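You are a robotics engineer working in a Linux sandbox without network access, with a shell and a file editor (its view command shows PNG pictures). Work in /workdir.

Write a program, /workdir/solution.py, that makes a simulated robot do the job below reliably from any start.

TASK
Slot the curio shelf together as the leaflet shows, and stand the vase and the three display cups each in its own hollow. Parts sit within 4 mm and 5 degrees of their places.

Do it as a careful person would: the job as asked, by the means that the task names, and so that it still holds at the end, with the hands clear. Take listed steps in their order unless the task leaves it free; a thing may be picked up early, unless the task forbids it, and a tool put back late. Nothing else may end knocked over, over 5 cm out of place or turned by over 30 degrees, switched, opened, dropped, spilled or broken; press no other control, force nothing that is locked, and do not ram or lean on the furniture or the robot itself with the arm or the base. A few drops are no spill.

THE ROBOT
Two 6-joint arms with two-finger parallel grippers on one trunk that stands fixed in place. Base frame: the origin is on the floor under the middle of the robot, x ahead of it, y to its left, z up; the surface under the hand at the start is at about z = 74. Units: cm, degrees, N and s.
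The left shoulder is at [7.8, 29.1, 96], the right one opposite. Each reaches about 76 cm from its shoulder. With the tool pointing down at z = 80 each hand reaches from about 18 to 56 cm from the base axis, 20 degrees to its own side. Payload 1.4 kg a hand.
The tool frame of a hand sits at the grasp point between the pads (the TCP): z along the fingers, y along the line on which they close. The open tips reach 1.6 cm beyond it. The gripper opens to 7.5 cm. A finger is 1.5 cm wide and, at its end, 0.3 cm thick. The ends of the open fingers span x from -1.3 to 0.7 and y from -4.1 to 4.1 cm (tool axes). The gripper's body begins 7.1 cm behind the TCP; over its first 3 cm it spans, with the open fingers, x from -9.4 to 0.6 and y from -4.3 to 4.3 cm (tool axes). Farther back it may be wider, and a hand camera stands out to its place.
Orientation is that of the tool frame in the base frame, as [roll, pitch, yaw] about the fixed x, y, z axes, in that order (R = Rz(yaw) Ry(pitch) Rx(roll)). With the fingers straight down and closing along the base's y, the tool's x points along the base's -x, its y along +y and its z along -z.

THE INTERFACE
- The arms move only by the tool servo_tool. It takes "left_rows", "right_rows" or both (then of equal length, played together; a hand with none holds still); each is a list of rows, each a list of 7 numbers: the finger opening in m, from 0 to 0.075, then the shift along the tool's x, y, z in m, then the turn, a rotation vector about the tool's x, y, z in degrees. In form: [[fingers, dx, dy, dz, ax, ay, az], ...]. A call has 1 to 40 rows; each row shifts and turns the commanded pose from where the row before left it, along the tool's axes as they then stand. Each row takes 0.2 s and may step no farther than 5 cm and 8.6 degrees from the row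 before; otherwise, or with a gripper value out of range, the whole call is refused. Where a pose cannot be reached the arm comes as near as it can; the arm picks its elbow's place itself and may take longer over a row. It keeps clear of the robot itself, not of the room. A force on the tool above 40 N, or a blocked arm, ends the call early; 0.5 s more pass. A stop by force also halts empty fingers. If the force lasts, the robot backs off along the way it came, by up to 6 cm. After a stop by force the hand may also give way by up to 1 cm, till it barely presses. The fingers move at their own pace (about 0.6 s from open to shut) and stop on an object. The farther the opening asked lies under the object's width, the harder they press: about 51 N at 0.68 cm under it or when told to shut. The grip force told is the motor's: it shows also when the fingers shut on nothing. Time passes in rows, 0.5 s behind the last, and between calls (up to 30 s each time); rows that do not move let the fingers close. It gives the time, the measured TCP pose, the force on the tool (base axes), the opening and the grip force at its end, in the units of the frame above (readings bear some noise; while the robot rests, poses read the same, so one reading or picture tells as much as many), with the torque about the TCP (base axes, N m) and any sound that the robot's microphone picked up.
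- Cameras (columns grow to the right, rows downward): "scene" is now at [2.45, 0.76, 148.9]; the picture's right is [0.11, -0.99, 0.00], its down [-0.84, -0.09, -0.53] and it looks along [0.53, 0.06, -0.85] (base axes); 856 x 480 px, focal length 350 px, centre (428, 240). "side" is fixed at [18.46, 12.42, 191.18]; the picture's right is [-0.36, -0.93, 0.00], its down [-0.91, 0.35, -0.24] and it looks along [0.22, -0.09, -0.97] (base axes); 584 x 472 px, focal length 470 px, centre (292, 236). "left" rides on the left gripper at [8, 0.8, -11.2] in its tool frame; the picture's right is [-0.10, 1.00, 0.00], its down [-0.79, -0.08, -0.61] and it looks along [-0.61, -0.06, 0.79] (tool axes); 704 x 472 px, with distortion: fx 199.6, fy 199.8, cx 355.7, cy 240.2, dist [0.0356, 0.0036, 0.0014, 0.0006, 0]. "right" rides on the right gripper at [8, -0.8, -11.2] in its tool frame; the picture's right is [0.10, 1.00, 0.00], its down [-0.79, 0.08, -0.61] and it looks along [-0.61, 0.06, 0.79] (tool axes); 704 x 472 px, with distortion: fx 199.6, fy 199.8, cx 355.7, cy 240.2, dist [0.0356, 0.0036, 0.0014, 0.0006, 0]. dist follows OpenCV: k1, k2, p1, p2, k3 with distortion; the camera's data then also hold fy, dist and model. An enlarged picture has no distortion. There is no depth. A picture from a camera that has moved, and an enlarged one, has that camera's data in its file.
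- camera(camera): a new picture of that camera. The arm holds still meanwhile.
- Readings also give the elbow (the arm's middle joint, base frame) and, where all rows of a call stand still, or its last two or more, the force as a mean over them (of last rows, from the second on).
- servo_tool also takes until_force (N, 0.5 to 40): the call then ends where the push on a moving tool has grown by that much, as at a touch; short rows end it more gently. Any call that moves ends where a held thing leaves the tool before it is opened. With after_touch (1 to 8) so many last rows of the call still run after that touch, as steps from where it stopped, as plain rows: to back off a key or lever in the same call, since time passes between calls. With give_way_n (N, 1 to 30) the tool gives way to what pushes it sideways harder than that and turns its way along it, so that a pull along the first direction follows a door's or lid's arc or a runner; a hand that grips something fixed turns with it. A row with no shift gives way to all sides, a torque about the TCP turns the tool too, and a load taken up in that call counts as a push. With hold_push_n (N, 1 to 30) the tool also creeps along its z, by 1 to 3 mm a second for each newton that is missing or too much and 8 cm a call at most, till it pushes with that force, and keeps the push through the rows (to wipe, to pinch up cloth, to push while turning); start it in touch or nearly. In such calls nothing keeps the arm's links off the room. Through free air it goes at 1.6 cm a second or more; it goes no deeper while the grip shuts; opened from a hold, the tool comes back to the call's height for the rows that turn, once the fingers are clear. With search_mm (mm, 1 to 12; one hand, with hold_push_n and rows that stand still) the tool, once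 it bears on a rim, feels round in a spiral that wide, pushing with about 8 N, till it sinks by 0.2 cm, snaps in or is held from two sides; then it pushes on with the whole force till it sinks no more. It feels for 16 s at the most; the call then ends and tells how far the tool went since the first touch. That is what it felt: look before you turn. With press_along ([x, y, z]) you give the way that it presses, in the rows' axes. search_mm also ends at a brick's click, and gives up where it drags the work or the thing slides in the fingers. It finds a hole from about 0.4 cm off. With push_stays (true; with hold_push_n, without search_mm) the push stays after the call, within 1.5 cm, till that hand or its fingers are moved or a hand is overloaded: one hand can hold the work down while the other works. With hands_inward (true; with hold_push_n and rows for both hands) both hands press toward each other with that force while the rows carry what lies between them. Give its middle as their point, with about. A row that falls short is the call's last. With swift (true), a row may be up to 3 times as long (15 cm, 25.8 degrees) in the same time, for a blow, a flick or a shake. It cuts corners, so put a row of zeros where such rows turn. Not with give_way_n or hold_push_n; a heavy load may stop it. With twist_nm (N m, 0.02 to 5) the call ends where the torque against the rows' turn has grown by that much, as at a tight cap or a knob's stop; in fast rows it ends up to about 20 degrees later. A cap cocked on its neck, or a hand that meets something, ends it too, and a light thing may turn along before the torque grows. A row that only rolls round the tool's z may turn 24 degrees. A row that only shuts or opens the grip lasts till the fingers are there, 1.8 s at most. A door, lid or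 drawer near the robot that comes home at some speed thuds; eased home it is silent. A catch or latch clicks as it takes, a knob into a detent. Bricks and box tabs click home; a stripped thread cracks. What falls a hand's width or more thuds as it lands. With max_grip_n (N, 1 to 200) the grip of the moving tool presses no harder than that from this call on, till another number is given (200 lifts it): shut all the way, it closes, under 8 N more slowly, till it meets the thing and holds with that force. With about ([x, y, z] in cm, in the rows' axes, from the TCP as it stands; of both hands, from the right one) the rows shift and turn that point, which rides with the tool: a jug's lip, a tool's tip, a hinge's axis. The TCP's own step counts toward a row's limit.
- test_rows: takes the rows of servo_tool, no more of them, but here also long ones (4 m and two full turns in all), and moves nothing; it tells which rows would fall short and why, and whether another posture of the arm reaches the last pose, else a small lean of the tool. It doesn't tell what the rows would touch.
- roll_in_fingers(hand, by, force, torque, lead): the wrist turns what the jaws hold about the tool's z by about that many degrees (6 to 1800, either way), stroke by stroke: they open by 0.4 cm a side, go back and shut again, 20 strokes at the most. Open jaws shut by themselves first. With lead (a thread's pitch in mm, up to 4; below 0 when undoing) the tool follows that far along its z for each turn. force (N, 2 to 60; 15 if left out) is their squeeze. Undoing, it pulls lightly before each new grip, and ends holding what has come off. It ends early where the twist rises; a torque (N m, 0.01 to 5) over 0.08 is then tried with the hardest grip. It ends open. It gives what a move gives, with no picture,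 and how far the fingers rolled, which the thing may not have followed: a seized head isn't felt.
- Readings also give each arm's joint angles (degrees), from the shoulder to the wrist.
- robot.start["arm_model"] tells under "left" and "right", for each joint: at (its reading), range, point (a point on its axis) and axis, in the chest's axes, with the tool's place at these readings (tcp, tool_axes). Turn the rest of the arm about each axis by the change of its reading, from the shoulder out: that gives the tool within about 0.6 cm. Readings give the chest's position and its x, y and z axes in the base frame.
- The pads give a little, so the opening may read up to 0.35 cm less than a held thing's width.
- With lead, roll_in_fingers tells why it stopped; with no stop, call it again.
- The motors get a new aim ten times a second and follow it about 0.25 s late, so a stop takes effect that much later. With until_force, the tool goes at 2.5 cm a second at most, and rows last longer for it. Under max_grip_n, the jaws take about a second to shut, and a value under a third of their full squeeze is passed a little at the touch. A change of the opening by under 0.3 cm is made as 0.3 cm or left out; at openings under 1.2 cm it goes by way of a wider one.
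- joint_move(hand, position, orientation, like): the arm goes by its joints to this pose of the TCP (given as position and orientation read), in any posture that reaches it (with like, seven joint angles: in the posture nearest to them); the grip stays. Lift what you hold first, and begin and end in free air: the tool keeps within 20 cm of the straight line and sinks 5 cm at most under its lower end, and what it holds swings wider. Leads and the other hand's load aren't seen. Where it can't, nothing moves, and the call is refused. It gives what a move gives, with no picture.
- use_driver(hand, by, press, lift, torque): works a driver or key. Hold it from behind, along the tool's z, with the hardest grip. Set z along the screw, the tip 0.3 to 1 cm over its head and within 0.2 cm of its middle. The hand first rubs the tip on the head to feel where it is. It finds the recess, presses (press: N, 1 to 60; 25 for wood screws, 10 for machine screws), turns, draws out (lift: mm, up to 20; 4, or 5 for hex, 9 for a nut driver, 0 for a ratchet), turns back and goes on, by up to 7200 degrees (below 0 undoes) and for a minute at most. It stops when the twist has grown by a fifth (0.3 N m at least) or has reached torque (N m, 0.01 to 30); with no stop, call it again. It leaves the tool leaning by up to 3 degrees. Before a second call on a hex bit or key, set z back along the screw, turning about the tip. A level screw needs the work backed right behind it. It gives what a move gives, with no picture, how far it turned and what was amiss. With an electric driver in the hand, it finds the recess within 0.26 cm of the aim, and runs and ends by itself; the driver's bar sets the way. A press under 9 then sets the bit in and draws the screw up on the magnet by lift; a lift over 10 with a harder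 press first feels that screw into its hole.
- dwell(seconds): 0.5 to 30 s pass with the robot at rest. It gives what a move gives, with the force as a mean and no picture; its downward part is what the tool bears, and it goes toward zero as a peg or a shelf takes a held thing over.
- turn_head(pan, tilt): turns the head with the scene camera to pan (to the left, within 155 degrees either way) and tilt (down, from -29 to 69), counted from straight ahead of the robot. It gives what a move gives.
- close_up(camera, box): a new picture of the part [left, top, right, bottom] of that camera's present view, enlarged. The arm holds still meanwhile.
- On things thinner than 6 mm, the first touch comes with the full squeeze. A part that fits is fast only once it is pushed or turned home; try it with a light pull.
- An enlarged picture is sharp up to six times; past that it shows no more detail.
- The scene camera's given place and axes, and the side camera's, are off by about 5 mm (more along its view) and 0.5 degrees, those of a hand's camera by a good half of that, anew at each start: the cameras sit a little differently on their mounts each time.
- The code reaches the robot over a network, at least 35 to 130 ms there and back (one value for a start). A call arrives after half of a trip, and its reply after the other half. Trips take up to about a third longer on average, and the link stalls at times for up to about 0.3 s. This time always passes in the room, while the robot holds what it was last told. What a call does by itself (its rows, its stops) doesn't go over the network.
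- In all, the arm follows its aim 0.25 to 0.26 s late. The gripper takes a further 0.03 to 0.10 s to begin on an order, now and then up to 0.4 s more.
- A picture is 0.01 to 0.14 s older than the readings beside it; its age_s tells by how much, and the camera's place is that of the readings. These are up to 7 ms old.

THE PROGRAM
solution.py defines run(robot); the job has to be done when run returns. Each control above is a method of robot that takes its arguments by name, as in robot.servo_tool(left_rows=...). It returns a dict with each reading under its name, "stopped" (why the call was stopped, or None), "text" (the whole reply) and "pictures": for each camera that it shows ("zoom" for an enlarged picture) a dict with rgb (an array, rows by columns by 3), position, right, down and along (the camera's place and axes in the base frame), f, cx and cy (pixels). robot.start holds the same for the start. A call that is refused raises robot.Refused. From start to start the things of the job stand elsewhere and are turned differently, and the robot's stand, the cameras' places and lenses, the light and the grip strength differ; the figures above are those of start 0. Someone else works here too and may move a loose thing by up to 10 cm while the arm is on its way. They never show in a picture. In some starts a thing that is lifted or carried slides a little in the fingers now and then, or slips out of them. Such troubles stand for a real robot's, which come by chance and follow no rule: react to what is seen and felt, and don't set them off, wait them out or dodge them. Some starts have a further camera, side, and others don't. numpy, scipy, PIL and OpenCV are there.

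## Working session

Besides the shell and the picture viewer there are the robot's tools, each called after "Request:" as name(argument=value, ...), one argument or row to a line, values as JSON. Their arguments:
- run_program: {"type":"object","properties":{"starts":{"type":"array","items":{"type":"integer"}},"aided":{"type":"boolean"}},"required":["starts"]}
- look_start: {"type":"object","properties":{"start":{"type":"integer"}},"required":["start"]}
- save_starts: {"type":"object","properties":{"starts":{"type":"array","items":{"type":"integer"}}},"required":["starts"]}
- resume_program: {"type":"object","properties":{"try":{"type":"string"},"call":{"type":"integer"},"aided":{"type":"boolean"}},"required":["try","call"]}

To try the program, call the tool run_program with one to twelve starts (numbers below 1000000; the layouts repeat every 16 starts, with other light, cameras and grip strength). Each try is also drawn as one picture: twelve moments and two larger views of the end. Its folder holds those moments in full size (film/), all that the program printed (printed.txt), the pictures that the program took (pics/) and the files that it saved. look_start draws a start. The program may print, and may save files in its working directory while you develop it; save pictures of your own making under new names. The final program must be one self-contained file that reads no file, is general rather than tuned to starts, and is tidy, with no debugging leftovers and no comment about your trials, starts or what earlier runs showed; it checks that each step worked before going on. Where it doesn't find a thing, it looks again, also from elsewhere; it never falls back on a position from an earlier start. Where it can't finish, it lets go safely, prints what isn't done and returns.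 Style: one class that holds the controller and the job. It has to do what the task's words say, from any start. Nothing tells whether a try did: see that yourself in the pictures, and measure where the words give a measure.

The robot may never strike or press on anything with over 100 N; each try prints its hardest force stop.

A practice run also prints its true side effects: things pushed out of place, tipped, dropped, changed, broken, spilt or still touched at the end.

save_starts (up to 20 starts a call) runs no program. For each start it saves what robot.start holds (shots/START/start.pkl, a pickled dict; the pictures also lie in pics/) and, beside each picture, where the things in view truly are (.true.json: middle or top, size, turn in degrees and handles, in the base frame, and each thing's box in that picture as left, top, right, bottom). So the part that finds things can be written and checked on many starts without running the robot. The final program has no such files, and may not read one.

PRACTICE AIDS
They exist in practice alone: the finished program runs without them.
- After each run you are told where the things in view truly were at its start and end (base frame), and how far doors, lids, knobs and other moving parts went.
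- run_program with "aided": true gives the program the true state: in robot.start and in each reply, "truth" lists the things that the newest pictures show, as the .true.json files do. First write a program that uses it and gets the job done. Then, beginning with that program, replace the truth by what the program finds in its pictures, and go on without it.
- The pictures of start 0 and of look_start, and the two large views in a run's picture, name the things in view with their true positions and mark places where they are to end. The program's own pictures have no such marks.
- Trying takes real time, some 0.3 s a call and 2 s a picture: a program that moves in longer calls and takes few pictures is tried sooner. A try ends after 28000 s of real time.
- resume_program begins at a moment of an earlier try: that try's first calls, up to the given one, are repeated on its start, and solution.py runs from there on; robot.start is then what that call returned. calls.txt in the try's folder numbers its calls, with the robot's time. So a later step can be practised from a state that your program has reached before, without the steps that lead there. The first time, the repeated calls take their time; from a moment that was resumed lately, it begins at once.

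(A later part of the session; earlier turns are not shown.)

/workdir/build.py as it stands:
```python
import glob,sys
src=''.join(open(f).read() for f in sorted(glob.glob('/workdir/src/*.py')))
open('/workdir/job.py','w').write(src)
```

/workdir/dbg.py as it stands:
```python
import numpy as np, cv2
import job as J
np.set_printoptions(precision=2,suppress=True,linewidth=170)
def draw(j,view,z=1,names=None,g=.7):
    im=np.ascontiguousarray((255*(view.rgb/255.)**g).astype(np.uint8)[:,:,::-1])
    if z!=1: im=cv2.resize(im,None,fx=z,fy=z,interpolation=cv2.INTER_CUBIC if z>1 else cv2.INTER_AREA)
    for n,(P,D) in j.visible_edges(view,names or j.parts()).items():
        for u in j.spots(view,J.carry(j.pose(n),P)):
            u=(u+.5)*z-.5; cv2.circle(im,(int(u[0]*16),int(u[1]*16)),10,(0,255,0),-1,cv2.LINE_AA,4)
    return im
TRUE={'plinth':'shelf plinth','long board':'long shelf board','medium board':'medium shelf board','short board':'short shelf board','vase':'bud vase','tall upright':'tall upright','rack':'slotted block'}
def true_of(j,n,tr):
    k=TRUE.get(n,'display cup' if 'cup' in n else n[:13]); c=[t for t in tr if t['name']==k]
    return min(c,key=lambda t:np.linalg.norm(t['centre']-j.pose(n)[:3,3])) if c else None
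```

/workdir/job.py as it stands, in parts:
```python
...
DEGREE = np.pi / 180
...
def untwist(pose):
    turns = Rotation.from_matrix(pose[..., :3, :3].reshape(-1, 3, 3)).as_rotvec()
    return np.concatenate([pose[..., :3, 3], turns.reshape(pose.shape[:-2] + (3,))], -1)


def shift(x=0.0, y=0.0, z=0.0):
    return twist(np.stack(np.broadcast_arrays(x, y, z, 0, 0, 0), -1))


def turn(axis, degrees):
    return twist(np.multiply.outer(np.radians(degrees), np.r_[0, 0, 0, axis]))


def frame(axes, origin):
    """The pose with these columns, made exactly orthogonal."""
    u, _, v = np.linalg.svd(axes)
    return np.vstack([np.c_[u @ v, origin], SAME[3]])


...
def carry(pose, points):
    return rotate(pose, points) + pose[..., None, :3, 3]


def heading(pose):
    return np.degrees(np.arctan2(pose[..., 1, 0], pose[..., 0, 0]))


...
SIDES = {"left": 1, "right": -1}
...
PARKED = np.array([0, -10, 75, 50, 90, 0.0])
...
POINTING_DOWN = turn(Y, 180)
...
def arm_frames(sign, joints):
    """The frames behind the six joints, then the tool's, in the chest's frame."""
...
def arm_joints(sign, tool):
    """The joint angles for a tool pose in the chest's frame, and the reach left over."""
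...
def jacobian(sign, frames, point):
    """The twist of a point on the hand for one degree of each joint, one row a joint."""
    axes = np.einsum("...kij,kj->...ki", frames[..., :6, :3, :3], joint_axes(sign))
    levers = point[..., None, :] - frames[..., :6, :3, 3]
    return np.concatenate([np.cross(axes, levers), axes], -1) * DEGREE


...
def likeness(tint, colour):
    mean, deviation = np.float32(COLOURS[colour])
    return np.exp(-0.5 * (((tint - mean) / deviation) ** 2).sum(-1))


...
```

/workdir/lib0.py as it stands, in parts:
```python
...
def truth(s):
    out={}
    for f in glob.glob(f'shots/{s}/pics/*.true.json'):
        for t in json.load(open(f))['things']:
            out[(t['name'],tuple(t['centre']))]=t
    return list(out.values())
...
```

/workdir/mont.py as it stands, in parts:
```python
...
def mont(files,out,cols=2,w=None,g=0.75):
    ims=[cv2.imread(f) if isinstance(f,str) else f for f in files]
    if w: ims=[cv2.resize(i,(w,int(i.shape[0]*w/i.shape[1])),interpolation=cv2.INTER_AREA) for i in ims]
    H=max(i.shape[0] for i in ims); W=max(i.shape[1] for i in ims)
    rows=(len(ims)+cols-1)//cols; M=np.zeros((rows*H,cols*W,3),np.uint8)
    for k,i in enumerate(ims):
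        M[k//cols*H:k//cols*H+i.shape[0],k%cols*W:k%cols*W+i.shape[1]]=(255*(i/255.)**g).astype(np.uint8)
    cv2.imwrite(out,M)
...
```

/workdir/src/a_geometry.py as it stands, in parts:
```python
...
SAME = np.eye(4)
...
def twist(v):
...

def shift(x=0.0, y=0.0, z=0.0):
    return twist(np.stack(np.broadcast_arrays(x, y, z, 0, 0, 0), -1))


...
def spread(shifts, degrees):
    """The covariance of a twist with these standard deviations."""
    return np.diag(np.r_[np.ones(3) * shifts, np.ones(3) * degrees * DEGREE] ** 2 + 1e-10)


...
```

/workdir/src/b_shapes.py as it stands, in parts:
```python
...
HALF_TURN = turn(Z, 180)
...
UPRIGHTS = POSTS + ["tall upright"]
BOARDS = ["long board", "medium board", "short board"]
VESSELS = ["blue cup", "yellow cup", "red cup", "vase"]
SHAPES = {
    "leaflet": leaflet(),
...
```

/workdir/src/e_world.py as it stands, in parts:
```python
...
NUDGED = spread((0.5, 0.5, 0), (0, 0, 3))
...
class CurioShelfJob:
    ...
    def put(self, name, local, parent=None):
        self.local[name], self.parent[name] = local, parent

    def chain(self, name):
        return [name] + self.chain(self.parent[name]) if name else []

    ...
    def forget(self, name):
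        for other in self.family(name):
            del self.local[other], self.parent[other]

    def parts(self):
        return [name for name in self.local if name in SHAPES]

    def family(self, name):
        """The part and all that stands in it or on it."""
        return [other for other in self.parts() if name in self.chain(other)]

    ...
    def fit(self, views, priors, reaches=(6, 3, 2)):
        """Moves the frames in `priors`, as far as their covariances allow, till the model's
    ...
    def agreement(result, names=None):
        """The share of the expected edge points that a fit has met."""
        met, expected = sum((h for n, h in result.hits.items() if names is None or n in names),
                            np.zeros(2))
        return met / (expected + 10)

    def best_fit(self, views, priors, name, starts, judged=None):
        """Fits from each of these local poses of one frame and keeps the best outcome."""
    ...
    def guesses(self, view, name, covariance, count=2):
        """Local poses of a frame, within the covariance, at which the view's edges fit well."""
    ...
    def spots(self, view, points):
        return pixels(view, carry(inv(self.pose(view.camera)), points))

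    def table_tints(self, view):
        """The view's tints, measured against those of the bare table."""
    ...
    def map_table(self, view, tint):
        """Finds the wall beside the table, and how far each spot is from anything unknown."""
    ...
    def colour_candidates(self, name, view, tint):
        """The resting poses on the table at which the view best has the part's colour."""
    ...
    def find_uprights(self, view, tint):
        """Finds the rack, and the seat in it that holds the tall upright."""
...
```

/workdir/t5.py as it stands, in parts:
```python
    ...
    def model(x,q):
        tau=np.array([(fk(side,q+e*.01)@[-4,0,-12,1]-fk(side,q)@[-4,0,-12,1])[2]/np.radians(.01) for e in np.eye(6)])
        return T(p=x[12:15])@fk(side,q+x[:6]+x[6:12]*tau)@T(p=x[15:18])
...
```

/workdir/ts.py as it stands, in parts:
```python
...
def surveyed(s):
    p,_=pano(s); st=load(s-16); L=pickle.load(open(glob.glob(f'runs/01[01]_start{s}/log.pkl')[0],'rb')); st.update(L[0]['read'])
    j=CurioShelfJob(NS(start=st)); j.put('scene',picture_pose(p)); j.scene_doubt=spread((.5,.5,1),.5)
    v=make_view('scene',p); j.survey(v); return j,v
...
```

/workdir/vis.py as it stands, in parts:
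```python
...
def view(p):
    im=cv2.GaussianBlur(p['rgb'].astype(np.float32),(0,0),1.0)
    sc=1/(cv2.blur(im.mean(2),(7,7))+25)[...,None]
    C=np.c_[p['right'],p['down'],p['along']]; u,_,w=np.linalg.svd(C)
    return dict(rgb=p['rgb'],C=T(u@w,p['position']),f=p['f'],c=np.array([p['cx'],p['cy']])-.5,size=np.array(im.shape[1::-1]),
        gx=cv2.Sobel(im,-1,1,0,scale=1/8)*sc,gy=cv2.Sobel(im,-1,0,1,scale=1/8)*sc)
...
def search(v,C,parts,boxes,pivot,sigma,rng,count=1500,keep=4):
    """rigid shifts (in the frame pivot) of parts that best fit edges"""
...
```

```bash
cd /workdir; cat src/e_world.py
```

```text
# ---------------------------------------------------------------------------- the job

ANCHORED = spread(0, 0)
RESTING = spread((0.1, 0.1, 0), (0, 0, 0.3))
NUDGED = spread((0.5, 0.5, 0), (0, 0, 3))
WORK_AREA = np.array(list(product((17, 88), (-48, 62), (TABLE,))), float)
TABLE_GRID = np.stack(np.meshgrid(np.arange(12, 96.0), np.arange(-50, 70.0), TABLE,
                                  indexing="ij"), -1)[:, :, 0]


class CurioShelfJob:
    """Keeps a model of the table in step with the cameras and builds the shelf in it."""

    def __init__(self, robot):
        self.robot = robot
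        self.reading = robot.start
        self.rng = np.random.default_rng(0)
        self.chest = frame(np.transpose(self.reading["chest axes"]), self.reading["chest position"])
        self.local, self.parent = {}, {}
        self.arms = {side: self.new_arm(side) for side in SIDES}
        for side in SIDES:
            self.put(side, self.hand_pose(side))
            self.put(f"{side} camera", CAMERA_MOUNTS[side], side)
        self.room = [block((-100, -200, 0), (200, 200, TABLE))] + placed(self.chest, CHEST_SOLIDS)
        self.elbow_room = None
        self.built = []

    # ------------------------------------------------------------------ the model

    def put(self, name, local, parent=None):
        self.local[name], self.parent[name] = local, parent

    def chain(self, name):
        return [name] + self.chain(self.parent[name]) if name else []

    def pose(self, name):
        return self.pose(self.parent[name]) @ self.local[name] if name else SAME

    def attach(self, name, parent):
        self.put(name, inv(self.pose(parent)) @ self.pose(name), parent)

    def forget(self, name):
        for other in self.family(name):
            del self.local[other], self.parent[other]

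    def parts(self):
        return [name for name in self.local if name in SHAPES]

    def family(self, name):
        """The part and all that stands in it or on it."""
        return [other for other in self.parts() if name in self.chain(other)]

    def solids(self, without=()):
        return [s for name in self.parts() if name not in without
                for s in placed(self.pose(name), SHAPES[name].solids)]

    def arm_solids(self, side, with_camera=True):
        arm, hand = self.arms[side], self.pose(side)
        solids = placed(hand, HAND_SOLIDS + CAMERA_SOLIDS * with_camera)
        for way, finger in FINGER_SOLIDS.items():
            solids += placed(hand @ shift(y=way * self.reading[f"{side}_width"] / 2), finger)
        links = self.chest @ arm_frames(arm.sign, arm.joints)
        return (solids + placed(links[1], LINK_SOLIDS)
                + placed(links[2] @ turn(Y, -ELBOW_BEND), LINK_SOLIDS))

    def blinds(self, camera, without=()):
        """All that can stand in this camera's way."""
        return self.solids(without) + self.room[1:2] + [
            s for side in SIDES for s in self.arm_solids(side, self.parent[camera] != side)]

    # ------------------------------------------------------------------ fitting to pictures

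    def visible_edges(self, view, names):
        """For each part, well spaced points and directions of the edges that the view shows."""
        camera, found = self.pose(view.camera), {}
        for name in names:
            relative = inv(camera) @ self.pose(name)
            points, directions = outline(SHAPES[name], inv(relative)[:3, 3], view.f)
            seen = carry(relative, points)
            spots = pixels(view, seen)
            framed = np.flatnonzero((seen[:, 2] > 2) & ((spots > 4) & (spots < view.size - 5)).all(1))
            kept = framed[np.unique((spots[framed] // 5) @ [1, 4096], return_index=True)[1]]
            found[name] = points[kept], directions[kept]
        spots = [carry(self.pose(name), found[name][0]) for name in names]
        behind = hidden(camera[:3, 3], np.vstack(spots), self.blinds(view.camera))
        masks = np.split(~behind, np.cumsum([len(s) for s in spots]))
        return {name: (found[name][0][m], found[name][1][m])
                for name, m in zip(names, masks) if m.sum() > 2}

    def moves(self, name, part, view):
        """1 if moving the frame `name` moves the part in the view, -1 if it moves the camera."""
        return (name in self.chain(part)) - (name in self.chain(view.camera))

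    def match_edges(self, views, names, reach):
        """Where the pictures have edges near those of the parts that these frames move."""
        matches = []
        for view in views:
            subjects = [p for p in self.parts() if any(self.moves(n, p, view) for n in names)]
            edges = self.visible_edges(view, subjects) if subjects else {}
            for part, (points, directions) in edges.items():
                relative = inv(self.pose(view.camera)) @ self.pose(part)
                spots, normals = image_normals(view, relative, points, directions)
                offsets, weights = edge_candidates(view, spots, normals, reach)
                matches.append((view, part, points, normals,
                                dot(spots, normals)[:, None] + offsets, weights))
        return matches

    def fit(self, views, priors, reaches=(6, 3, 2)):
        """Moves the frames in `priors`, as far as their covariances allow, till the model's
        edges lie on the pictured ones. Gives each part's count of met and of expected edge
        points, and each frame's remaining covariance."""
        names, start = list(priors), dict(self.local)
        slots = {name: slice(6 * k, 6 * k + 6) for k, name in enumerate(names)}
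        firmness = block_diag(*[inv(priors[name]) for name in names])
        for reach in reaches:
            matches = self.match_edges(views, names, reach)
            for scale in np.maximum(reach * np.array([0.6, 0.45, 0.35]), 0.8):
                drift = untwist(np.array([inv(start[n]) @ self.local[n] for n in names])).ravel()
                normal, pull, hits = firmness.copy(), -firmness @ drift, {}
                for view, part, points, normals, places, weights in matches:
                    camera, world = self.pose(view.camera), carry(self.pose(part), points)
                    seen = carry(inv(camera), world)
                    misses = places - dot(pixels(view, seen), normals)[:, None]
                    met = ((weights > 0.15) & (np.abs(misses) < 1.3)).any(1)
                    hits[part] = hits.get(part, 0) + np.array([met.sum(), len(met)])
                    weights = weights / (1 + (misses / scale) ** 2) ** 2 / (2 * scale) ** 2
                    miss = np.take_along_axis(misses, weights.argmax(1)[:, None], 1)[:, 0]
                    slope = rotate(camera, view.f / seen[:, 2:] * np.c_[
                        normals, -dot(normals, seen[:, :2]) / seen[:, 2]])
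                    columns, rows = [], []
                    for name in filter(lambda n: self.moves(n, part, view), names):
                        back = inv(self.pose(name))
                        push = self.moves(name, part, view) * rotate(back, slope)
                        rows += [push, np.cross(carry(back, world), push)]
                        columns += range(slots[name].start, slots[name].stop)
                    rows = np.hstack(rows)
                    weighted = rows.T * weights.max(1)
                    normal[np.ix_(columns, columns)] += weighted @ rows
                    pull[columns] += weighted @ miss
                for name, step in zip(names, twist(np.linalg.solve(normal, pull).reshape(-1, 6))):
                    self.local[name] = self.local[name] @ step
        covariance = inv(normal)
        return SimpleNamespace(hits=hits, covariance={n: covariance[s, s] for n, s in slots.items()})

    @staticmethod
    def agreement(result, names=None):
        """The share of the expected edge points that a fit has met."""
        met, expected = sum((h for n, h in result.hits.items() if names is None or n in names),
                            np.zeros(2))
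        return met / (expected + 10)

    def best_fit(self, views, priors, name, starts, judged=None):
        """Fits from each of these local poses of one frame and keeps the best outcome."""
        before, outcomes = dict(self.local), []
        for start in starts:
            self.local = {**before, name: start}
            result = self.fit(views, priors)
            outcomes.append((self.agreement(result, judged), self.local, result))
        _, self.local, result = max(outcomes, key=lambda outcome: outcome[0])
        return result

    def guesses(self, view, name, covariance, count=2):
        """Local poses of a frame, within the covariance, at which the view's edges fit well."""
        subjects = [p for p in self.parts() if self.moves(name, p, view)]
        edges = self.visible_edges(view, subjects) if subjects else {}
        if not edges:
            return []
        relative = {p: inv(self.pose(name)) @ self.pose(p) for p in edges}
        points = np.vstack([carry(relative[p], e[0]) for p, e in edges.items()])
        directions = np.vstack([rotate(relative[p], e[1]) for p, e in edges.items()])
        some = self.rng.permutation(len(points))[:200]
        motions = edge_search(view, inv(self.pose(view.camera)) @ self.pose(name),
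                              points[some], directions[some], covariance, self.rng)[:count]
        return list(self.local[name] @ (inv(motions) if name in self.chain(view.camera) else motions))

    # ------------------------------------------------------------------ finding things

    def zoom(self, camera, box):
        reply = self.robot.close_up(camera=camera, box=[float(v) for v in box])
        return reply["pictures"]["zoom"]

    def panorama(self):
        """The work area, put together from four enlarged pictures of the head's camera."""
        whole, tiles = self.overview, []
        corners = pixels(whole, carry(inv(self.pose("scene")), WORK_AREA))
        low, high = np.maximum(corners.min(0), 0), np.minimum(corners.max(0), whole.size)
        gain = (1.96 * whole.size / (high - low)).min()
        span = whole.size / gain
        rgb = np.zeros((*(gain * (high - low)).astype(int)[::-1], 3), np.uint8)
        focal, centre = gain * whole.f, gain * (whole.centre + 0.5 - low)
        for corner in product(*zip(low, np.maximum(high - span, 0))):
            tile = self.zoom("scene", [*corner, *(corner + span)])
            ratio = focal / tile["f"]
            offset = centre - 0.5 - ratio * (np.array([tile["cx"], tile["cy"]]) - 0.5)
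            cv2.warpAffine(tile["rgb"], np.c_[ratio * np.eye(2), offset], rgb.shape[1::-1], rgb,
                           cv2.INTER_LINEAR, cv2.BORDER_TRANSPARENT)
        return make_view("scene", {"rgb": rgb, "f": focal, "cx": centre[0], "cy": centre[1]})

    def spots(self, view, points):
        return pixels(view, carry(inv(self.pose(view.camera)), points))

    def table_tints(self, view):
        """The view's tints, measured against those of the bare table."""
        tint, ground = tints(view.rgb), TABLE_GRID[18:50, 35:90].reshape(-1, 3)
        spots = self.spots(view, ground)
        bare = ((spots > 0) & (spots < view.size)).all(1) & ~hidden(
            self.pose(view.camera)[:3, 3], ground, self.blinds(view.camera))
        samples = lookup(tint, spots[bare] if bare.any() else spots)
        return tint - np.median(samples[samples[:, 2] >= np.median(samples[:, 2])], 0)

    def map_table(self, view, tint):
        """Finds the wall beside the table, and how far each spot is from anything unknown."""
        ground = lookup(tint, self.spots(view, TABLE_GRID))
        across = TABLE_GRID[0, :, 1]
        blueness = np.median(ground[18:68, :, 1], axis=0)
        wall = across[np.argmax((np.roll(blueness, -2) - np.roll(blueness, 1)) * (across > 30))]
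        self.room[2:] = [block((-100, wall, 0), (200, wall + 50, 200))]
        bare = np.uint8((likeness(ground, "table") > 0.15) & (across < wall))
        labels = cv2.connectedComponents(cv2.morphologyEx(bare, cv2.MORPH_OPEN, np.ones((3, 3))))[1]
        bare = labels == np.bincount(labels[labels > 0]).argmax()
        top = cv2.fillConvexPoly(np.zeros(bare.shape, np.uint8), cv2.convexHull(
            np.argwhere(bare)[:, ::-1].astype(np.int32)), 1)
        known = hidden(self.pose(view.camera)[:3, 3], TABLE_GRID.reshape(-1, 3),
                       self.solids(without=["leaflet"]))
        known = cv2.dilate(np.uint8(known.reshape(bare.shape)), np.ones((5, 5)))
        self.elbow_room = cv2.distanceTransform(top & (bare | known), cv2.DIST_L2, 5) - 1

    def covered(self, view):
        """The view's pixels that known things or the robot fill."""
        camera = self.pose(view.camera)
        grid = np.stack(np.meshgrid(*[np.arange(3, n, 6) for n in view.size]), -1)
        far = 200 * np.dstack([(grid - view.centre) / view.f, np.ones(grid.shape[:2])])
        mask = hidden(camera[:3, 3], carry(camera, far.reshape(-1, 3)), self.blinds(view.camera))
        return cv2.resize(np.uint8(mask.reshape(grid.shape[:2])), view.size) > 0

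    def colour_candidates(self, name, view, tint):
        """The resting poses on the table at which the view best has the part's colour."""
        shape, covered = SHAPES[name], self.covered(view)
        like = likeness(tint, shape.colour) * ~covered
        like[[0, -1]] = like[:, [0, -1]] = 0
        nearby = cv2.dilate(like, np.ones((21, 21)))
        like[covered] = 0.25
        found = []
        for rest, yaws in rests(name):
            ground = TABLE_GRID.reshape(-1, 3)
            ground = ground[lookup(nearby, self.spots(view, ground + rest[:3, 3])) > 0.3]
            ground = ground[clearance(ground + rest[:3, 3], self.solids() + self.room[2:], 3) > 2]
            poses = np.concatenate([shift(*ground.T) @ (turn(Z, yaw) @ rest) for yaw in yaws])
            scores = np.concatenate([
                lookup(like, self.spots(view, carry(some, shape.inside))).mean(1)
                - 0.7 * lookup(like, self.spots(view, carry(some, shape.outside))).mean(1)
                for some in np.split(poses, len(yaws))])
            for _ in range(3):
                if len(scores) and scores.max() > 0.12:
                    found.append((scores.max(), poses[scores.argmax()]))
                    scores[norm(poses[:, :3, 3] - found[-1][1][:3, 3], axis=1) < 2.5] = 0
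        return [pose for score, pose in found if score > 0.6 * max(s for s, _ in found)]

    def find(self, name, view, tint):
        """Looks for a part on the table and adds it to the model."""
        starts = []
        for pose in self.colour_candidates(name, view, tint):
            self.put(name, pose)
            starts += self.guesses(view, name, self.planar(name, 0.8, 4))
        if starts:
            priors = {name: self.planar(name, 0.5, 3)}
            self.best_fit([view], priors, name, starts)
            if self.agreement(self.settle_turn([view], name, priors), [name]) > 0.35:
                return True
        if name in self.local:
            self.forget(name)
        return False

    def planar(self, name, shifts, degrees):
        """The covariance, in its own frame, of a thing that can slide and spin on a level top."""
        back = self.pose(name)[:3, :3].T
        return block_diag(back, back) @ spread((shifts, shifts, 0.01), (0.02, 0.02, degrees)) \
            @ block_diag(back.T, back.T)

    def settle_turn(self, views, name, priors):
        """Tells which way round a part lies whose two ends are not alike."""
        turns = [SAME, HALF_TURN] if name in ("plinth", "long board", "medium board") else [SAME]
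        return self.best_fit(views, priors, name, self.local[name] @ turns, [name])

    def find_uprights(self, view, tint):
        """Finds the rack, and the seat in it that holds the tall upright."""
        if not self.find("rack", view, tint):
            return False
        short, tall = [[shift(x, y, RACK_FLOOR + SHAPES[name].half[2]) for x, y in RACK_SEATS]
                       for name in UPRIGHTS[-2:]]
        like, rack = likeness(tint, "red wood"), self.local["rack"]

        def wooden(name, seats):
            points = carry(self.local["rack"] @ seats, SHAPES[name].inside)
            return lookup(like, self.spots(view, points))

        fills = []
        for quarter in QUARTER_TURNS[:2]:
            self.local["rack"] = rack @ quarter
            fills.append(wooden(POSTS[0], short).mean())
        self.local["rack"] = rack @ QUARTER_TURNS[np.argmax(fills)]
        high = SHAPES["tall upright"].inside[:, 2] > 2
        seat = wooden("tall upright", tall)[:, high].mean(1).argmax()
        self.put("tall upright", tall[seat], "rack")
        for name, local in zip(POSTS, short[:seat] + short[seat + 1:]):
            self.put(name, local, "rack")
        result = self.best_fit([view], {"rack": NUDGED}, "rack", self.guesses(view, "rack", NUDGED, 3))
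        if self.agreement(result, UPRIGHTS) < 0.35:
            self.forget("rack")
        return "rack" in self.local

    def survey(self, view):
        """Adds to the model whatever it lacks and the view shows."""
        tint = self.table_tints(view)
        if view.camera == "scene":
            self.map_table(view, tint)
        for name in ["leaflet", "plinth", "rack"] + BOARDS + VESSELS + UPRIGHTS:
            if name == "rack" and not any(n in self.local for n in UPRIGHTS):
                self.find_uprights(view, tint)
            elif name not in self.local:
                self.find(name, view, tint)
        if view.camera == "scene":
            free = {n: self.planar(n, 0.5, 2) for n in self.parts() if self.parent[n] is None}
            result = self.fit([view], {"scene": self.scene_doubt, **free}, (4, 2, 2))
            self.scene_doubt = result.covariance["scene"]
            self.map_table(view, tint)
```

View /workdir/start0/pics/000_scene.png

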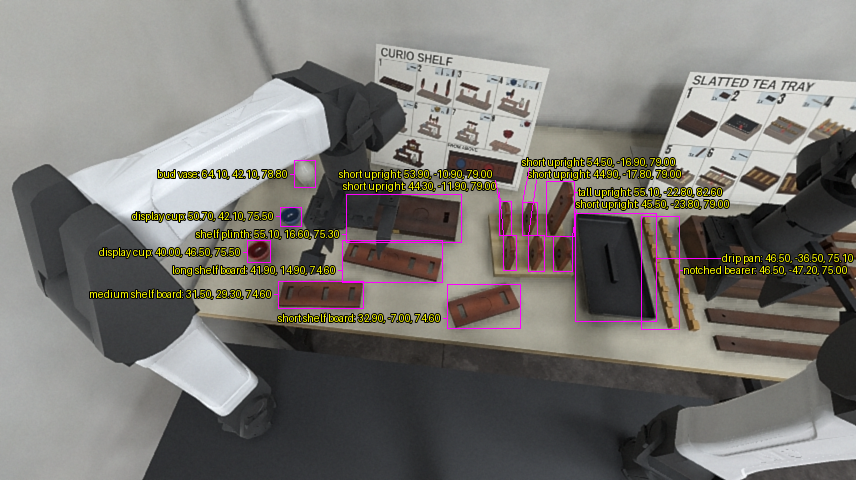

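```bash
cd /workdir; cat dev.py; cat lib0.py mont.py; ls runs
```

```text
import numpy as np, pickle
from kin import *
np.set_printoptions(precision=2,suppress=True,linewidth=160)
class Dev:
    def __init__(s,robot):
        s.r=robot; s.last=robot.start; s.cmd={h:s.pose(h) for h in('left','right')}; s.w={'left':7.5,'right':7.5}; s.log=[]
    def pose(s,h): return T(rpy(s.last[h+'_orientation']),s.last[h+'_position'])
    def rows(s,h,M,step=3,rs=7,n=None):
        A=s.cmd[h]; d=logR(A[:3,:3].T@M[:3,:3])
        n=n or int(max(1,np.ceil(np.linalg.norm(M[:3,3]-A[:3,3])/step),np.ceil(np.linalg.norm(d)/rs)))
        out=[];P=A
        for i in range(1,n+1):
            Q=T(A[:3,:3]@rv(d*i/n),A[:3,3]+(M[:3,3]-A[:3,3])*i/n); D=inv(P)@Q
            out.append([s.w[h]/100,*(D[:3,3]/100),*logR(D[:3,:3])]); P=Q
        return [[float(v) for v in r] for r in out]
    def go(s,h,M,step=3,rs=7,n=None,hold=0,**k):
        rows=s.rows(h,M,step,rs,n)+[[s.w[h]/100,0,0,0,0,0,0]]*hold
        for i in range(0,len(rows),40):
            s.last=s.r.servo_tool(**{h+'_rows':rows[i:i+40]},**k)
        s.cmd[h]=M.copy(); return s.last
    def rep(s,h,tag=''):
        P=s.pose(h); C=s.cmd[h]
        print(tag,h[0],'t',s.last['time'],'p',P[:3,3],'err',P[:3,3]-C[:3,3],logR(P[:3,:3]@C[:3,:3].T),'F',s.last[h+'_wrist_force'],'w',s.last[h+'_width'],s.last['stopped'] or '')
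def tool(p,head=0,tilt=0): return T(Rz(head)@Ry(-tilt)@DOWN,p)
def snap(d,cam,box=None,tag=''):
    r=d.r.close_up(camera=cam,box=box) if box else d.r.camera(camera=cam)
    p=list(r['pictures'].values())[0]
    d.log.append(dict(cam=cam,tag=tag,pic=p,truth=r.get('truth'),read={k:v for k,v in d.last.items() if k not in('pictures','text')},cmd={k:v.copy() for k,v in d.cmd.items()}))
    return p
def save(d): pickle.dump(d.log,open('log.pkl','wb'))
import pickle, json, glob, numpy as np, cv2
def load(s): return pickle.load(open(f'shots/{s}/start.pkl','rb'))
def truth(s):
    out={}
    for f in glob.glob(f'shots/{s}/pics/*.true.json'):
        for t in json.load(open(f))['things']:
            out[(t['name'],tuple(t['centre']))]=t
    return list(out.values())
def pic(path):
    d=json.load(open(path+'.json'))
    for k in ('position','right','down','along'): d[k]=np.array(d[k],float)
    d['rgb']=cv2.imread(path+'.png')[:,:,::-1].copy()
    return d
def proj(c,P):
    P=np.asarray(P,float)-c['position']
    z=P@c['along']; x=P@c['right']/z; y=P@c['down']/z
    if 'dist' in c:
        k1,k2,p1,p2,k3=c['dist']; r=x*x+y*y; s=1+k1*r+k2*r*r
        x,y=x*s+2*p1*x*y+p2*(r+2*x*x), y*s+p1*(r+2*y*y)+2*p2*x*y
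    return np.stack([c['cx']+c['f']*x,c['cy']+c.get('fy',c['f'])*y],-1)
def ortho(c,o,ex,ey,w,h,s):
    u,v=np.meshgrid((np.arange(int(w*s))+.5)/s-w/2,(np.arange(int(h*s))+.5)/s-h/2)
    P=np.asarray(o)+u[...,None]*np.asarray(ex)+v[...,None]*np.asarray(ey)
    q=proj(c,P).astype(np.float32)-0.5
    return cv2.remap(c['rgb'],q[...,0],q[...,1],cv2.INTER_CUBIC)
def grid(im,w,h,s):
    im=im.copy()
    for x in range(-int(w/2),int(w/2)+1):
        u=int((x+w/2)*s); cv2.line(im,(u,0),(u,8),(0,255,255),1); cv2.putText(im,str(x),(u-6,20),0,0.35,(0,255,255))
    for y in range(-int(h/2),int(h/2)+1):
        u=int((y+h/2)*s); cv2.line(im,(0,u),(8,u),(0,255,255),1); cv2.putText(im,str(y),(10,u+4),0,0.35,(0,255,255))
    return im
def gam(im,g=0.6): return (255*(im/255.)**g).astype(np.uint8)
import sys,cv2,numpy as np
def mont(files,out,cols=2,w=None,g=0.75):
    ims=[cv2.imread(f) if isinstance(f,str) else f for f in files]
    if w: ims=[cv2.resize(i,(w,int(i.shape[0]*w/i.shape[1])),interpolation=cv2.INTER_AREA) for i in ims]
    H=max(i.shape[0] for i in ims); W=max(i.shape[1] for i in ims)
    rows=(len(ims)+cols-1)//cols; M=np.zeros((rows*H,cols*W,3),np.uint8)
    for k,i in enumerate(ims):
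        M[k//cols*H:k//cols*H+i.shape[0],k%cols*W:k%cols*W+i.shape[1]]=(255*(i/255.)**g).astype(np.uint8)
    cv2.imwrite(out,M)
if __name__=='__main__':
    import glob
    d=glob.glob('/workdir/runs/%03d_*'%int(sys.argv[1]))[0]
    fs=[glob.glob(d+'/pics/%03d_*.png'%int(a))[0] for a in sys.argv[2:]]
    mont(fs,'/workdir/v/a.png',cols=2 if len(fs)<=6 else 3, w=None if len(fs)<=6 else 560)
002_start13
003_start13
004_start0
004_start13
005_start13
006_start13
007_start0
008_start0
009_start0
010_start16
010_start17
010_start18
010_start19
010_start20
010_start21
010_start22
010_start23
011_start24
011_start25
011_start26
011_start27
011_start28
011_start29
011_start30
011_start31
```

```bash
cd /workdir
cat > solution.py <<'E'
import sys,pickle; sys.path.insert(0,'/workdir')
from job import *
np.set_printoptions(precision=2,suppress=True,linewidth=170)
class A:
    def __init__(s,robot,side):
        s.r=robot; s.side=side; s.sg=SIDES[side]; s.rd=robot.start
        s.chest=frame(np.transpose(s.rd['chest axes']),s.rd['chest position']); s.cmd=s.q()
    def q(s): return np.delete(s.rd[s.side+'_joint angles'],2)
    def fk(s,q): return s.chest@arm_frames(s.sg,np.array(q))[...,-1,:,:]
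    def ik(s,T): return arm_joints(s.sg,inv(s.chest)@T)[0]
    def play(s,path,hold=3):
        path=np.vstack([s.cmd,path]+[path[-1]]*hold); T=s.fk(path); d=untwist(inv(T[:-1])@T[1:])
        rows=np.c_[np.full(len(d),.075),d[:,:3]/100,d[:,3:]/DEGREE].tolist()
        for i in range(0,len(rows),40): s.rd=s.r.servo_tool(**{s.side+'_rows':rows[i:i+40]})
        if s.rd['stopped'] or 'reach' in s.rd['text']: print(s.rd['text'][:300])
        s.cmd=path[-1]
def line(a,b,n,ease=0):
    t=np.arange(1,n+1)/n
    if ease==1: t=(1-np.cos(t*np.pi))/2
    if ease==2: t=1-(1-t)**2
    return a+t[:,None]*(b-a)
def run(robot):
    a=A(robot,'left'); rng=np.random.default_rng(0); log=[]
    a.play(line(a.cmd,PARKED,25,1)); print('parked',a.q(), a.rd['left_position'])
    for T0 in (shift(40,12,93)@turn(Z,-10)@turn(Y,-35)@POINTING_DOWN, shift(38,8,88)@turn(Z,-70)@turn(Y,-20)@POINTING_DOWN):
        q0=a.ik(T0); print('q0',q0); up=a.ik(shift(z=4)@T0)-q0; print('up',up)
        a.play(line(a.cmd,q0+up,30,1))
        for mode,(n,ease) in enumerate([(8,2),(4,0),(14,2)]):
            lags=[];D=[]
            for k in range(6):
                q=q0+rng.uniform(-1,1,6); pre=np.where(up>0,1,-1)*np.maximum(np.abs(up),[1.5,4,4,4,3,3])
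                a.play(np.vstack([line(a.cmd,q+pre,4),[q+pre],line(q+pre,q,n,ease)]))
                r0=a.q(); lags.append(r0-q); P0=a.fk(r0); d=[]
                for z in (.5,1.):
                    a.play(line(a.cmd,a.ik(shift(z=-z)@a.fk(q)),2)); d+=list(a.fk(a.q())[:3,3]-P0[:3,3])
                D.append(d); log.append((mode,q,r0))
            lags=np.array(lags); J=jacobian(1,arm_frames(1,q0),arm_frames(1,q0)[-1][:3,3])[:,:3]
            print('mode',mode,'lag',lags.mean(0),'sd',lags.std(0),'tcp sd',(lags@J).std(0)); print(np.array(D))
E
```

```text
(no output)
```

Request:
run_program(
  starts=[0],
  aided=true,
)

```text
start 0: the program ran to its end; ended at 282 s after 111 calls; force stops 0; side effects: none; picture: runs/012_start0/film.png
truly, at the start (base frame, cm): shelf plinth middle [55.1, 16.6, 75.3], turned -93.0 degrees; short upright middle [44.3, -11.9, 79.0], turned -84.0 degrees; short upright middle [44.9, -17.8, 79.0], turned -84.0 degrees; short upright middle [45.5, -23.8, 79.0], turned -84.0 degrees; short upright middle [53.9, -10.9, 79.0], turned -84.0 degrees; short upright middle [54.5, -16.9, 79.0], turned -84.0 degrees; tall upright middle [55.1, -22.8, 82.6], turned -84.0 degrees; medium shelf board middle [31.5, 29.3, 74.6], turned -85.0 degrees; display cup middle [50.7, 42.1, 75.5], turned 132.0 degrees; long shelf board middle [41.9, 14.9, 74.6], turned -97.0 degrees; display cup middle [66.2, 53.4, 75.5], turned 97.0 degrees; short shelf board middle [32.9, -7.0, 74.6], turned -66.0 degrees; display cup middle [40.0, 46.5, 75.5], turned 42.0 degrees; bud vase middle [64.1, 42.1, 78.8], turned 5.0 degrees; notched bearer middle [46.5, -47.2, 75.0], turned 0.0 degrees; drip pan middle [46.5, -36.5, 75.1],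 turned 0.0 degrees
truly, at the end (base frame, cm): shelf plinth middle [55.1, 16.6, 75.3], turned -93.0 degrees; short upright middle [44.3, -11.9, 79.0], turned -84.0 degrees; short upright middle [44.9, -17.8, 79.0], turned -84.0 degrees; short upright middle [45.5, -23.8, 79.0], turned -84.0 degrees; short upright middle [53.9, -10.9, 79.0], turned -84.0 degrees; short upright middle [54.5, -16.9, 79.0], turned -84.0 degrees; tall upright middle [55.1, -22.8, 82.6], turned -84.0 degrees; medium shelf board middle [31.5, 29.3, 74.6], turned -85.0 degrees; display cup middle [50.7, 42.1, 75.5], turned 132.0 degrees; long shelf board middle [41.9, 14.9, 74.6], turned -97.0 degrees; display cup middle [66.2, 53.4, 75.5], turned 97.0 degrees; short shelf board middle [32.9, -7.0, 74.6], turned -66.0 degrees; display cup middle [40.0, 46.5, 75.5], turned 42.0 degrees; bud vase middle [64.1, 42.1, 78.8], turned 5.0 degrees; notched bearer middle [46.5, -47.2, 75.0], turned 0.0 degrees; drip pan middle [46.5, -36.5, 75.1], turned 0.0 degrees
parked [ 0.4 -9.1 75.7 51.6 90.3  0.6] [43.05, 29.81, 122.06]
q0 [ 31.12   5.42 114.35  27.08 101.93  17.56]
up [ 0.   -1.73 -7.4   9.13  0.    0.  ]
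mode 0 lag [-0.41 -0.94 -0.84  0.89 -0.79 -0.7 ] sd [0.16 0.12 0.23 0.24 0.18 0.11] tcp sd [0.03 0.08 0.09]
[[ 0.02 -0.09 -0.31  0.02 -0.06 -0.98]
 [ 0.1  -0.06 -0.38  0.   -0.   -1.08]
 [-0.05  0.07 -0.53  0.02  0.02 -1.04]
 [-0.03 -0.09 -0.65 -0.07 -0.08 -1.07]
 [-0.09  0.04 -0.49 -0.06 -0.05 -1.08]
 [-0.02 -0.01 -0.34 -0.01 -0.01 -0.86]]
mode 1 lag [-0.39 -1.05 -1.12  1.46 -0.84 -0.66] sd [0.13 0.17 0.2  0.17 0.15 0.12] tcp sd [0.13 0.09 0.04]
[[ 0.27 -0.16 -0.38  0.19 -0.19 -0.85]
 [ 0.07 -0.07 -0.5   0.07 -0.08 -1.02]
 [-0.06  0.04 -0.43 -0.03  0.02 -0.95]
 [ 0.11 -0.06 -0.53  0.09 -0.06 -0.96]
 [-0.16  0.01 -0.49 -0.17  0.05 -0.96]
 [-0.    0.   -0.5  -0.03 -0.06 -1.  ]]
mode 2 lag [-0.55 -1.11 -0.78  1.09 -0.88 -0.69] sd [0.12 0.15 0.2  0.16 0.18 0.13] tcp sd [0.03 0.05 0.07]
[[ 0.02 -0.01 -0.55 -0.02 -0.03 -1.  ]
 [-0.04 -0.03 -0.32 -0.01 -0.13 -0.91]
 [ 0.08 -0.12 -0.4   0.05 -0.07 -0.81]
 [ 0.04 -0.11 -0.49 -0.01 -0.08 -0.98]
 [-0.04  0.02 -0.54 -0.02  0.   -1.08]
 [ 0.01 -0.03 -0.41  0.03 -0.   -0.88]]
q0 [ 33.04  21.39 101.66  40.73  78.13 -35.27]
up [ 0.   -2.26 -6.31  8.57  0.    0.  ]
mode 0 lag [-0.37 -1.29 -0.72  0.95 -0.71 -0.63] sd [0.09 0.13 0.12 0.11 0.16 0.14] tcp sd [0.03 0.04 0.05]
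[[ 0.04 -0.02 -0.42  0.01 -0.01 -0.97]
 [ 0.04 -0.02 -0.28 -0.03  0.02 -0.95]
 [-0.03 -0.07 -0.5   0.08 -0.13 -0.93]
 [-0.03  0.02 -0.45  0.   -0.   -0.94]
 [ 0.02 -0.02 -0.53 -0.01 -0.08 -1.05]
 [ 0.09 -0.06 -0.37  0.09 -0.07 -0.93]]
mode 1 lag [-0.24 -1.21 -0.79  1.01 -0.68 -0.57] sd [0.13 0.27 0.29 0.1  0.13 0.09] tcp sd [0.08 0.1  0.1 ]
[[ 0.09 -0.14 -0.37  0.16 -0.24 -0.82]
 [-0.06  0.04 -0.37 -0.03  0.02 -0.83]
 [-0.02  0.01 -0.32 -0.02  0.01 -0.74]
 [ 0.07 -0.05 -0.6   0.1  -0.07 -1.11]
 [-0.05  0.03 -0.49 -0.08  0.05 -1.04]
 [ 0.02 -0.07 -0.36 -0.03 -0.03 -0.99]]
mode 2 lag [-0.21 -1.2  -0.82  0.87 -0.66 -0.55] sd [0.04 0.19 0.12 0.14 0.07 0.11] tcp sd [0.04 0.03 0.14]
[[ 0.1  -0.06 -0.04  0.05 -0.04 -0.64]
 [-0.01 -0.08 -0.58 -0.01 -0.05 -1.05]
 [ 0.04 -0.03 -0.46  0.06 -0.04 -0.98]
 [ 0.01 -0.01 -0.43 -0.09  0.1  -1.01]
 [ 0.04 -0.03 -0.46 -0.04 -0.02 -0.87]
 [-0.05  0.03 -0.47 -0.03  0.01 -1.02]]
```

```bash
cd /workdir
python - <<'E'
import re
p='/workdir/src/a_geometry.py'; s=open(p).read()
s=s.replace('''def shift(x=0.0''','''def nudged(pose, v):
    """The pose after a twist about its own origin, along the axes in which it is given."""
    moved = twist(v)
    moved[..., :3, :3] = moved[..., :3, :3] @ pose[..., :3, :3]
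    moved[..., :3, 3] += pose[..., :3, 3]
    return moved


def offset(start, end):
    """The twist that nudges one pose to another."""
    step = end @ inv(start)
    step[..., :3, 3] = end[..., :3, 3] - start[..., :3, 3]
    return untwist(step)


def shift(x=0.0''')
open(p,'w').write(s)
p='/workdir/src/e_world.py'; s=open(p).read()
s=s.replace('''drift = untwist(np.array([inv(start[n]) @ self.local[n] for n in names])).ravel()''','''drift = np.concatenate([offset(start[n], self.local[n]) for n in names])''')
s=s.replace('''back = inv(self.pose(name))
                        push =''','''back = inv(self.pivot(name))
                        push =''')
s=s.replace('''                for name, step in zip(names, twist(np.linalg.solve(normal, pull).reshape(-1, 6))):
                    self.local[name] = self.local[name] @ step''','''                for name, step in zip(names, np.linalg.solve(normal, pull).reshape(-1, 6)):
                    self.local[name] = nudged(self.local[name], step)''')
s=s.replace('''    def attach(self''','''    def pivot(self, name):
        """The frame in which a frame's twists are told: its origin with its parent's axes."""
        return self.pose(self.parent[name]) @ shift(*self.local[name][:3, 3])

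    def attach(self''')
s=s.replace("relative = {p: inv(self.pose(name)) @ self.pose(p) for p in edges}","relative = {p: inv(self.pivot(name)) @ self.pose(p) for p in edges}")
s=s.replace("inv(self.pose(view.camera)) @ self.pose(name),\n                              points[some]","inv(self.pose(view.camera)) @ self.pivot(name),\n                              points[some]")
s=s.replace("return list(self.local[name] @ (inv(motions) if name in self.chain(view.camera) else motions))",
"""motions = inv(motions) if name in self.chain(view.camera) else motions
        return list(nudged(self.local[name], untwist(motions)))""")
a=s.index('    def find(self'); b=s.index('    def find_uprights')
s=s[:a]+'''    def search(self, view, name, poses, covariance):
        """Fits a loose part from around these poses, either way round; gives the agreement."""
        starts = []
        for pose, turned in product(poses, [SAME, HALF_TURN] if name in ONE_WAY else [SAME]):
            self.put(name, pose @ turned)
            starts += self.guesses(view, name, covariance)
        return self.agreement(self.best_fit([view], {name: NUDGED}, name, starts)) if starts else 0

    def find(self, name, view, tint):
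        """Looks for a part on the table and adds it to the model."""
        poses = self.colour_candidates(name, view, tint)
        if self.search(view, name, poses, SHIFTED) < 0.35 and poses:
            self.forget(name)
        return name in self.local

'''+s[b:]
s=s.replace('''NUDGED = spread((0.5, 0.5, 0), (0, 0, 3))''','''NUDGED = spread((0.5, 0.5, 0), (0, 0, 3))
SHIFTED = spread((1, 1, 0), (0, 0, 4))''')
a=s.index('    def survey(self')
s=s[:a]+'''    def find_missing(self, view, tint):
        """Adds to the model whatever it lacks and the view shows."""
        for name in ["leaflet", "plinth", "rack"] + BOARDS + VESSELS + UPRIGHTS:
            if name == "rack" and not any(n in self.local for n in UPRIGHTS):
                self.find_uprights(view, tint)
            elif name not in self.local:
                self.find(name, view, tint)

    def loose(self):
        return [name for name in self.parts() if self.parent[name] is None]

    def survey(self, view):
        """Brings the model in line with a view from the head, and places that camera better."""
        tint = self.table_tints(view)
        self.map_table(view, tint)
        for _ in range(2):
            self.find_missing(view, tint)
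            result = self.fit([view], {"scene": self.scene_doubt,
                                       **dict.fromkeys(self.loose(), NUDGED)}, (4, 2, 2))
            for name in self.loose():
                if name in ONE_WAY or self.agreement(result, self.family(name)) < 0.7:
                    self.search(view, name, [self.local[name]], SHIFTED)
        self.scene_doubt = result.covariance["scene"]
        self.map_table(view, tint)
'''
open(p,'w').write(s)
p='/workdir/src/b_shapes.py'; s=open(p).read()
s=s.replace('''SHAPES = {''','''ONE_WAY = ["plinth", "long board", "medium board"]
SHAPES = {''')
open(p,'w').write(s)
E
python ts.py 16 17 18 19 20 21 22 23 24 25 26 27 28 29 30 31
```

```text
16 6s off [-0.84  0.2 ] wall 58.0 missing [] bad [] l0.94 p0.66 r0.73 t0.67 s0.78 s0.77 s0.77 s0.80 s0.78 l0.95 m0.94 s0.93 b0.79 y0.75 r0.78 v0.68
17 5s off [-0.03  0.9 ] wall 49.0 missing [] bad [] l0.95 p0.68 r0.81 t0.66 s0.70 s0.72 s0.74 s0.81 s0.83 l0.95 m0.93 s0.91 b0.77 y0.79 r0.65 v0.75
18 6s off [ 1.01 -0.18] wall 53.0 missing [] bad [('yellow cup', [0.5, 0.5, -0.0], -170)] l0.95 p0.68 r0.82 t0.77 s0.74 s0.78 s0.76 s0.74 s0.80 l0.95 m0.95 s0.94 b0.81 y0.68 r0.79 v0.80
19 6s off [ 0.06 -0.11] wall 48.0 missing [] bad [] l0.97 p0.77 r0.92 t0.79 s0.79 s0.80 s0.81 s0.76 s0.75 l0.95 m0.96 s0.95 b0.74 y0.82 r0.86 v0.73
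20 6s off [-0.32 -0.23] wall 58.0 missing [] bad [] l0.72 p0.76 r0.75 t0.82 s0.76 s0.79 s0.78 s0.77 s0.81 l0.95 m0.94 s0.81 b0.78 y0.77 r0.76 v0.75
21 6s off [0.47 0.05] wall 48.0 missing [] bad [] l0.92 p0.75 r0.89 t0.81 s0.73 s0.78 s0.73 s0.69 s0.68 l0.95 m0.95 s0.93 b0.67 y0.81 r0.75 v0.82
22 5s off [0.12 1.11] wall 54.0 missing [] bad [] l0.93 p0.78 r0.82 t0.76 s0.75 s0.73 s0.76 s0.83 s0.84 l0.95 m0.94 s0.91 b0.81 y0.83 r0.73 v0.70
23 5s off [ 0.11 -0.01] wall 43.0 missing [] bad [] l0.94 p0.75 r0.90 t0.73 s0.72 s0.73 s0.76 s0.66 s0.79 l0.92 m0.92 s0.88 b0.77 y0.84 r0.77 v0.80
24 6s off [ 0.33 -0.56] wall 57.0 missing [] bad [] l0.91 p0.67 r0.76 t0.73 s0.73 s0.76 s0.79 s0.74 s0.85 l0.95 m0.96 s0.95 b0.83 y0.80 r0.70 v0.80
25 10s off [-0.33 -0.13] wall 43.0 missing ['rack', 'tall upright', 'short upright 1', 'short upright 2', 'short upright 3', 'short upright 4', 'short upright 5'] bad [] l0.93 p0.68 l0.92 m0.94 s0.91 b0.63 y0.60 r0.53 v0.76
26 6s off [0.57 0.18] wall 48.0 missing [] bad [] l0.94 p0.76 r0.80 t0.69 s0.72 s0.73 s0.77 s0.70 s0.78 l0.95 m0.93 s0.90 b0.74 y0.66 r0.78 v0.76
27 6s off [ 0.02 -0.08] wall 58.0 missing [] bad [] l0.91 p0.76 r0.85 t0.82 s0.78 s0.74 s0.71 s0.71 s0.70 l0.92 m0.95 s0.92 b0.78 y0.83 r0.76 v0.82
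28 5s off [ 0.59 -0.12] wall 48.0 missing [] bad [] l0.97 p0.78 r0.69 t0.68 s0.72 s0.75 s0.70 s0.73 s0.78 l0.95 m0.90 s0.78 b0.76 y0.80 r0.73 v0.78
29 5s off [-0.64 -0.05] wall 58.0 missing [] bad [] l0.96 p0.80 r0.79 t0.77 s0.77 s0.83 s0.87 s0.79 s0.84 l0.95 m0.94 s0.94 b0.82 y0.81 r0.83 v0.78
30 6s off [-0.49 -0.11] wall 58.0 missing [] bad [] l0.96 p0.78 r0.88 t0.82 s0.80 s0.74 s0.75 s0.74 s0.73 l0.90 m0.94 s0.91 b0.73 y0.78 r0.75 v0.84
31 6s off [-0.37  0.01] wall 53.0 missing [] bad [] l0.91 p0.79 r0.84 t0.73 s0.79 s0.74 s0.82 s0.72 s0.74 l0.94 m0.95 s0.89 b0.72 y0.78 r0.82 v0.78
```

```bash
cd /workdir; cat > t6.py <<'E'
from ts import *
j,v=surveyed(25); tint=j.table_tints(v)
c=j.colour_candidates('rack',v,tint); print([(p[:3,3],heading(p)) for p in c]); print(j.search(v,'rack',c,SHIFTED)); print([(t['centre'],t['yaw']) for t in truth(9) if 'upright' in t['name']])
im=draw(j,v,1); u=j.spots(v,np.array([[48,-28,76.]]))[0].astype(int)
like=likeness(tint,'pale wood'); sl=np.s_[max(u[1]-220,0):u[1]+220,u[0]-300:u[0]+300]
mont([im[sl],np.dstack([np.uint8(like*255)]*3)[sl]],'v/a.png',g=1)
E
python t6.py
```

```text
[(array([ 36., -33.,  75.]), np.float64(89.99999999999999)), (array([ 36., -29.,  75.]), np.float64(89.99999999999999)), (array([ 36., -39.,  75.]), np.float64(89.99999999999999))]
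0.40445859872611467
[([38.5, -26.4, 79.0], -93.0), ([38.1, -32.4, 79.0], -93.0), ([37.8, -38.4, 79.0], -93.0), ([48.0, -26.9, 79.0], -93.0), ([47.7, -32.9, 79.0], -93.0), ([47.4, -38.9, 82.6], -93.0)]
```

View /workdir/v/a.png

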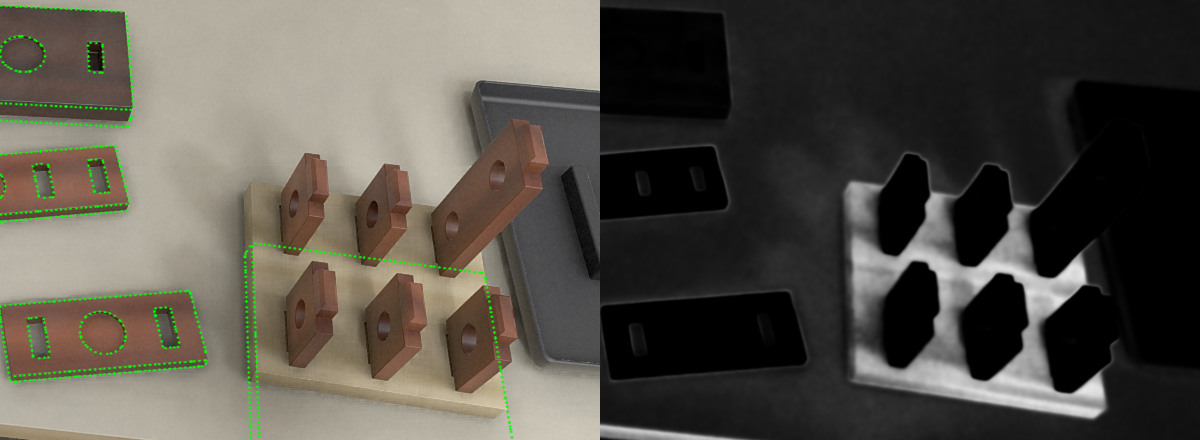

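```bash
cd /workdir; python - <<'E'
p='/workdir/src/e_world.py'; s=open(p).read()
s=s.replace('''        like = likeness(tint, shape.colour) * ~covered
''','''        like = likeness(tint, shape.colour) + 0.5 * (name == "rack") * likeness(tint, "red wood")
        like[covered] = 0
''')
open(p,'w').write(s)
E
python ts.py 25 23 20; cat > t6.py <<'E'
from ts import *
ims=[]
for s in (25,19):
  j,v=surveyed(s); u=j.spots(v,carry(j.pose('plinth'),np.array([[10,0,0.]])))[0].astype(int); z=4
  im=draw(j,v,z); raw=draw(j,v,z,['leaflet'])
  sl=np.s_[(u[1]-60)*z:(u[1]+70)*z,(u[0]-70)*z:(u[0]+100)*z]; ims+=[im[sl],raw[sl]]
mont(ims,'v/a.png',g=.8)
E
python t6.py
```

```text
25 10s off [-0.33 -0.13] wall 43.0 missing ['rack', 'tall upright', 'short upright 1', 'short upright 2', 'short upright 3', 'short upright 4', 'short upright 5'] bad [] l0.93 p0.68 l0.92 m0.94 s0.91 b0.63 y0.60 r0.53 v0.76
23 6s off [ 0.11 -0.01] wall 43.0 missing [] bad [] l0.94 p0.75 r0.90 t0.73 s0.72 s0.73 s0.76 s0.67 s0.79 l0.92 m0.92 s0.88 b0.77 y0.84 r0.77 v0.80
20 6s off [-0.31 -0.22] wall 58.0 missing [] bad [] l0.72 p0.75 r0.75 t0.80 s0.76 s0.78 s0.78 s0.77 s0.81 l0.95 m0.94 s0.81 b0.76 y0.77 r0.78 v0.73
```

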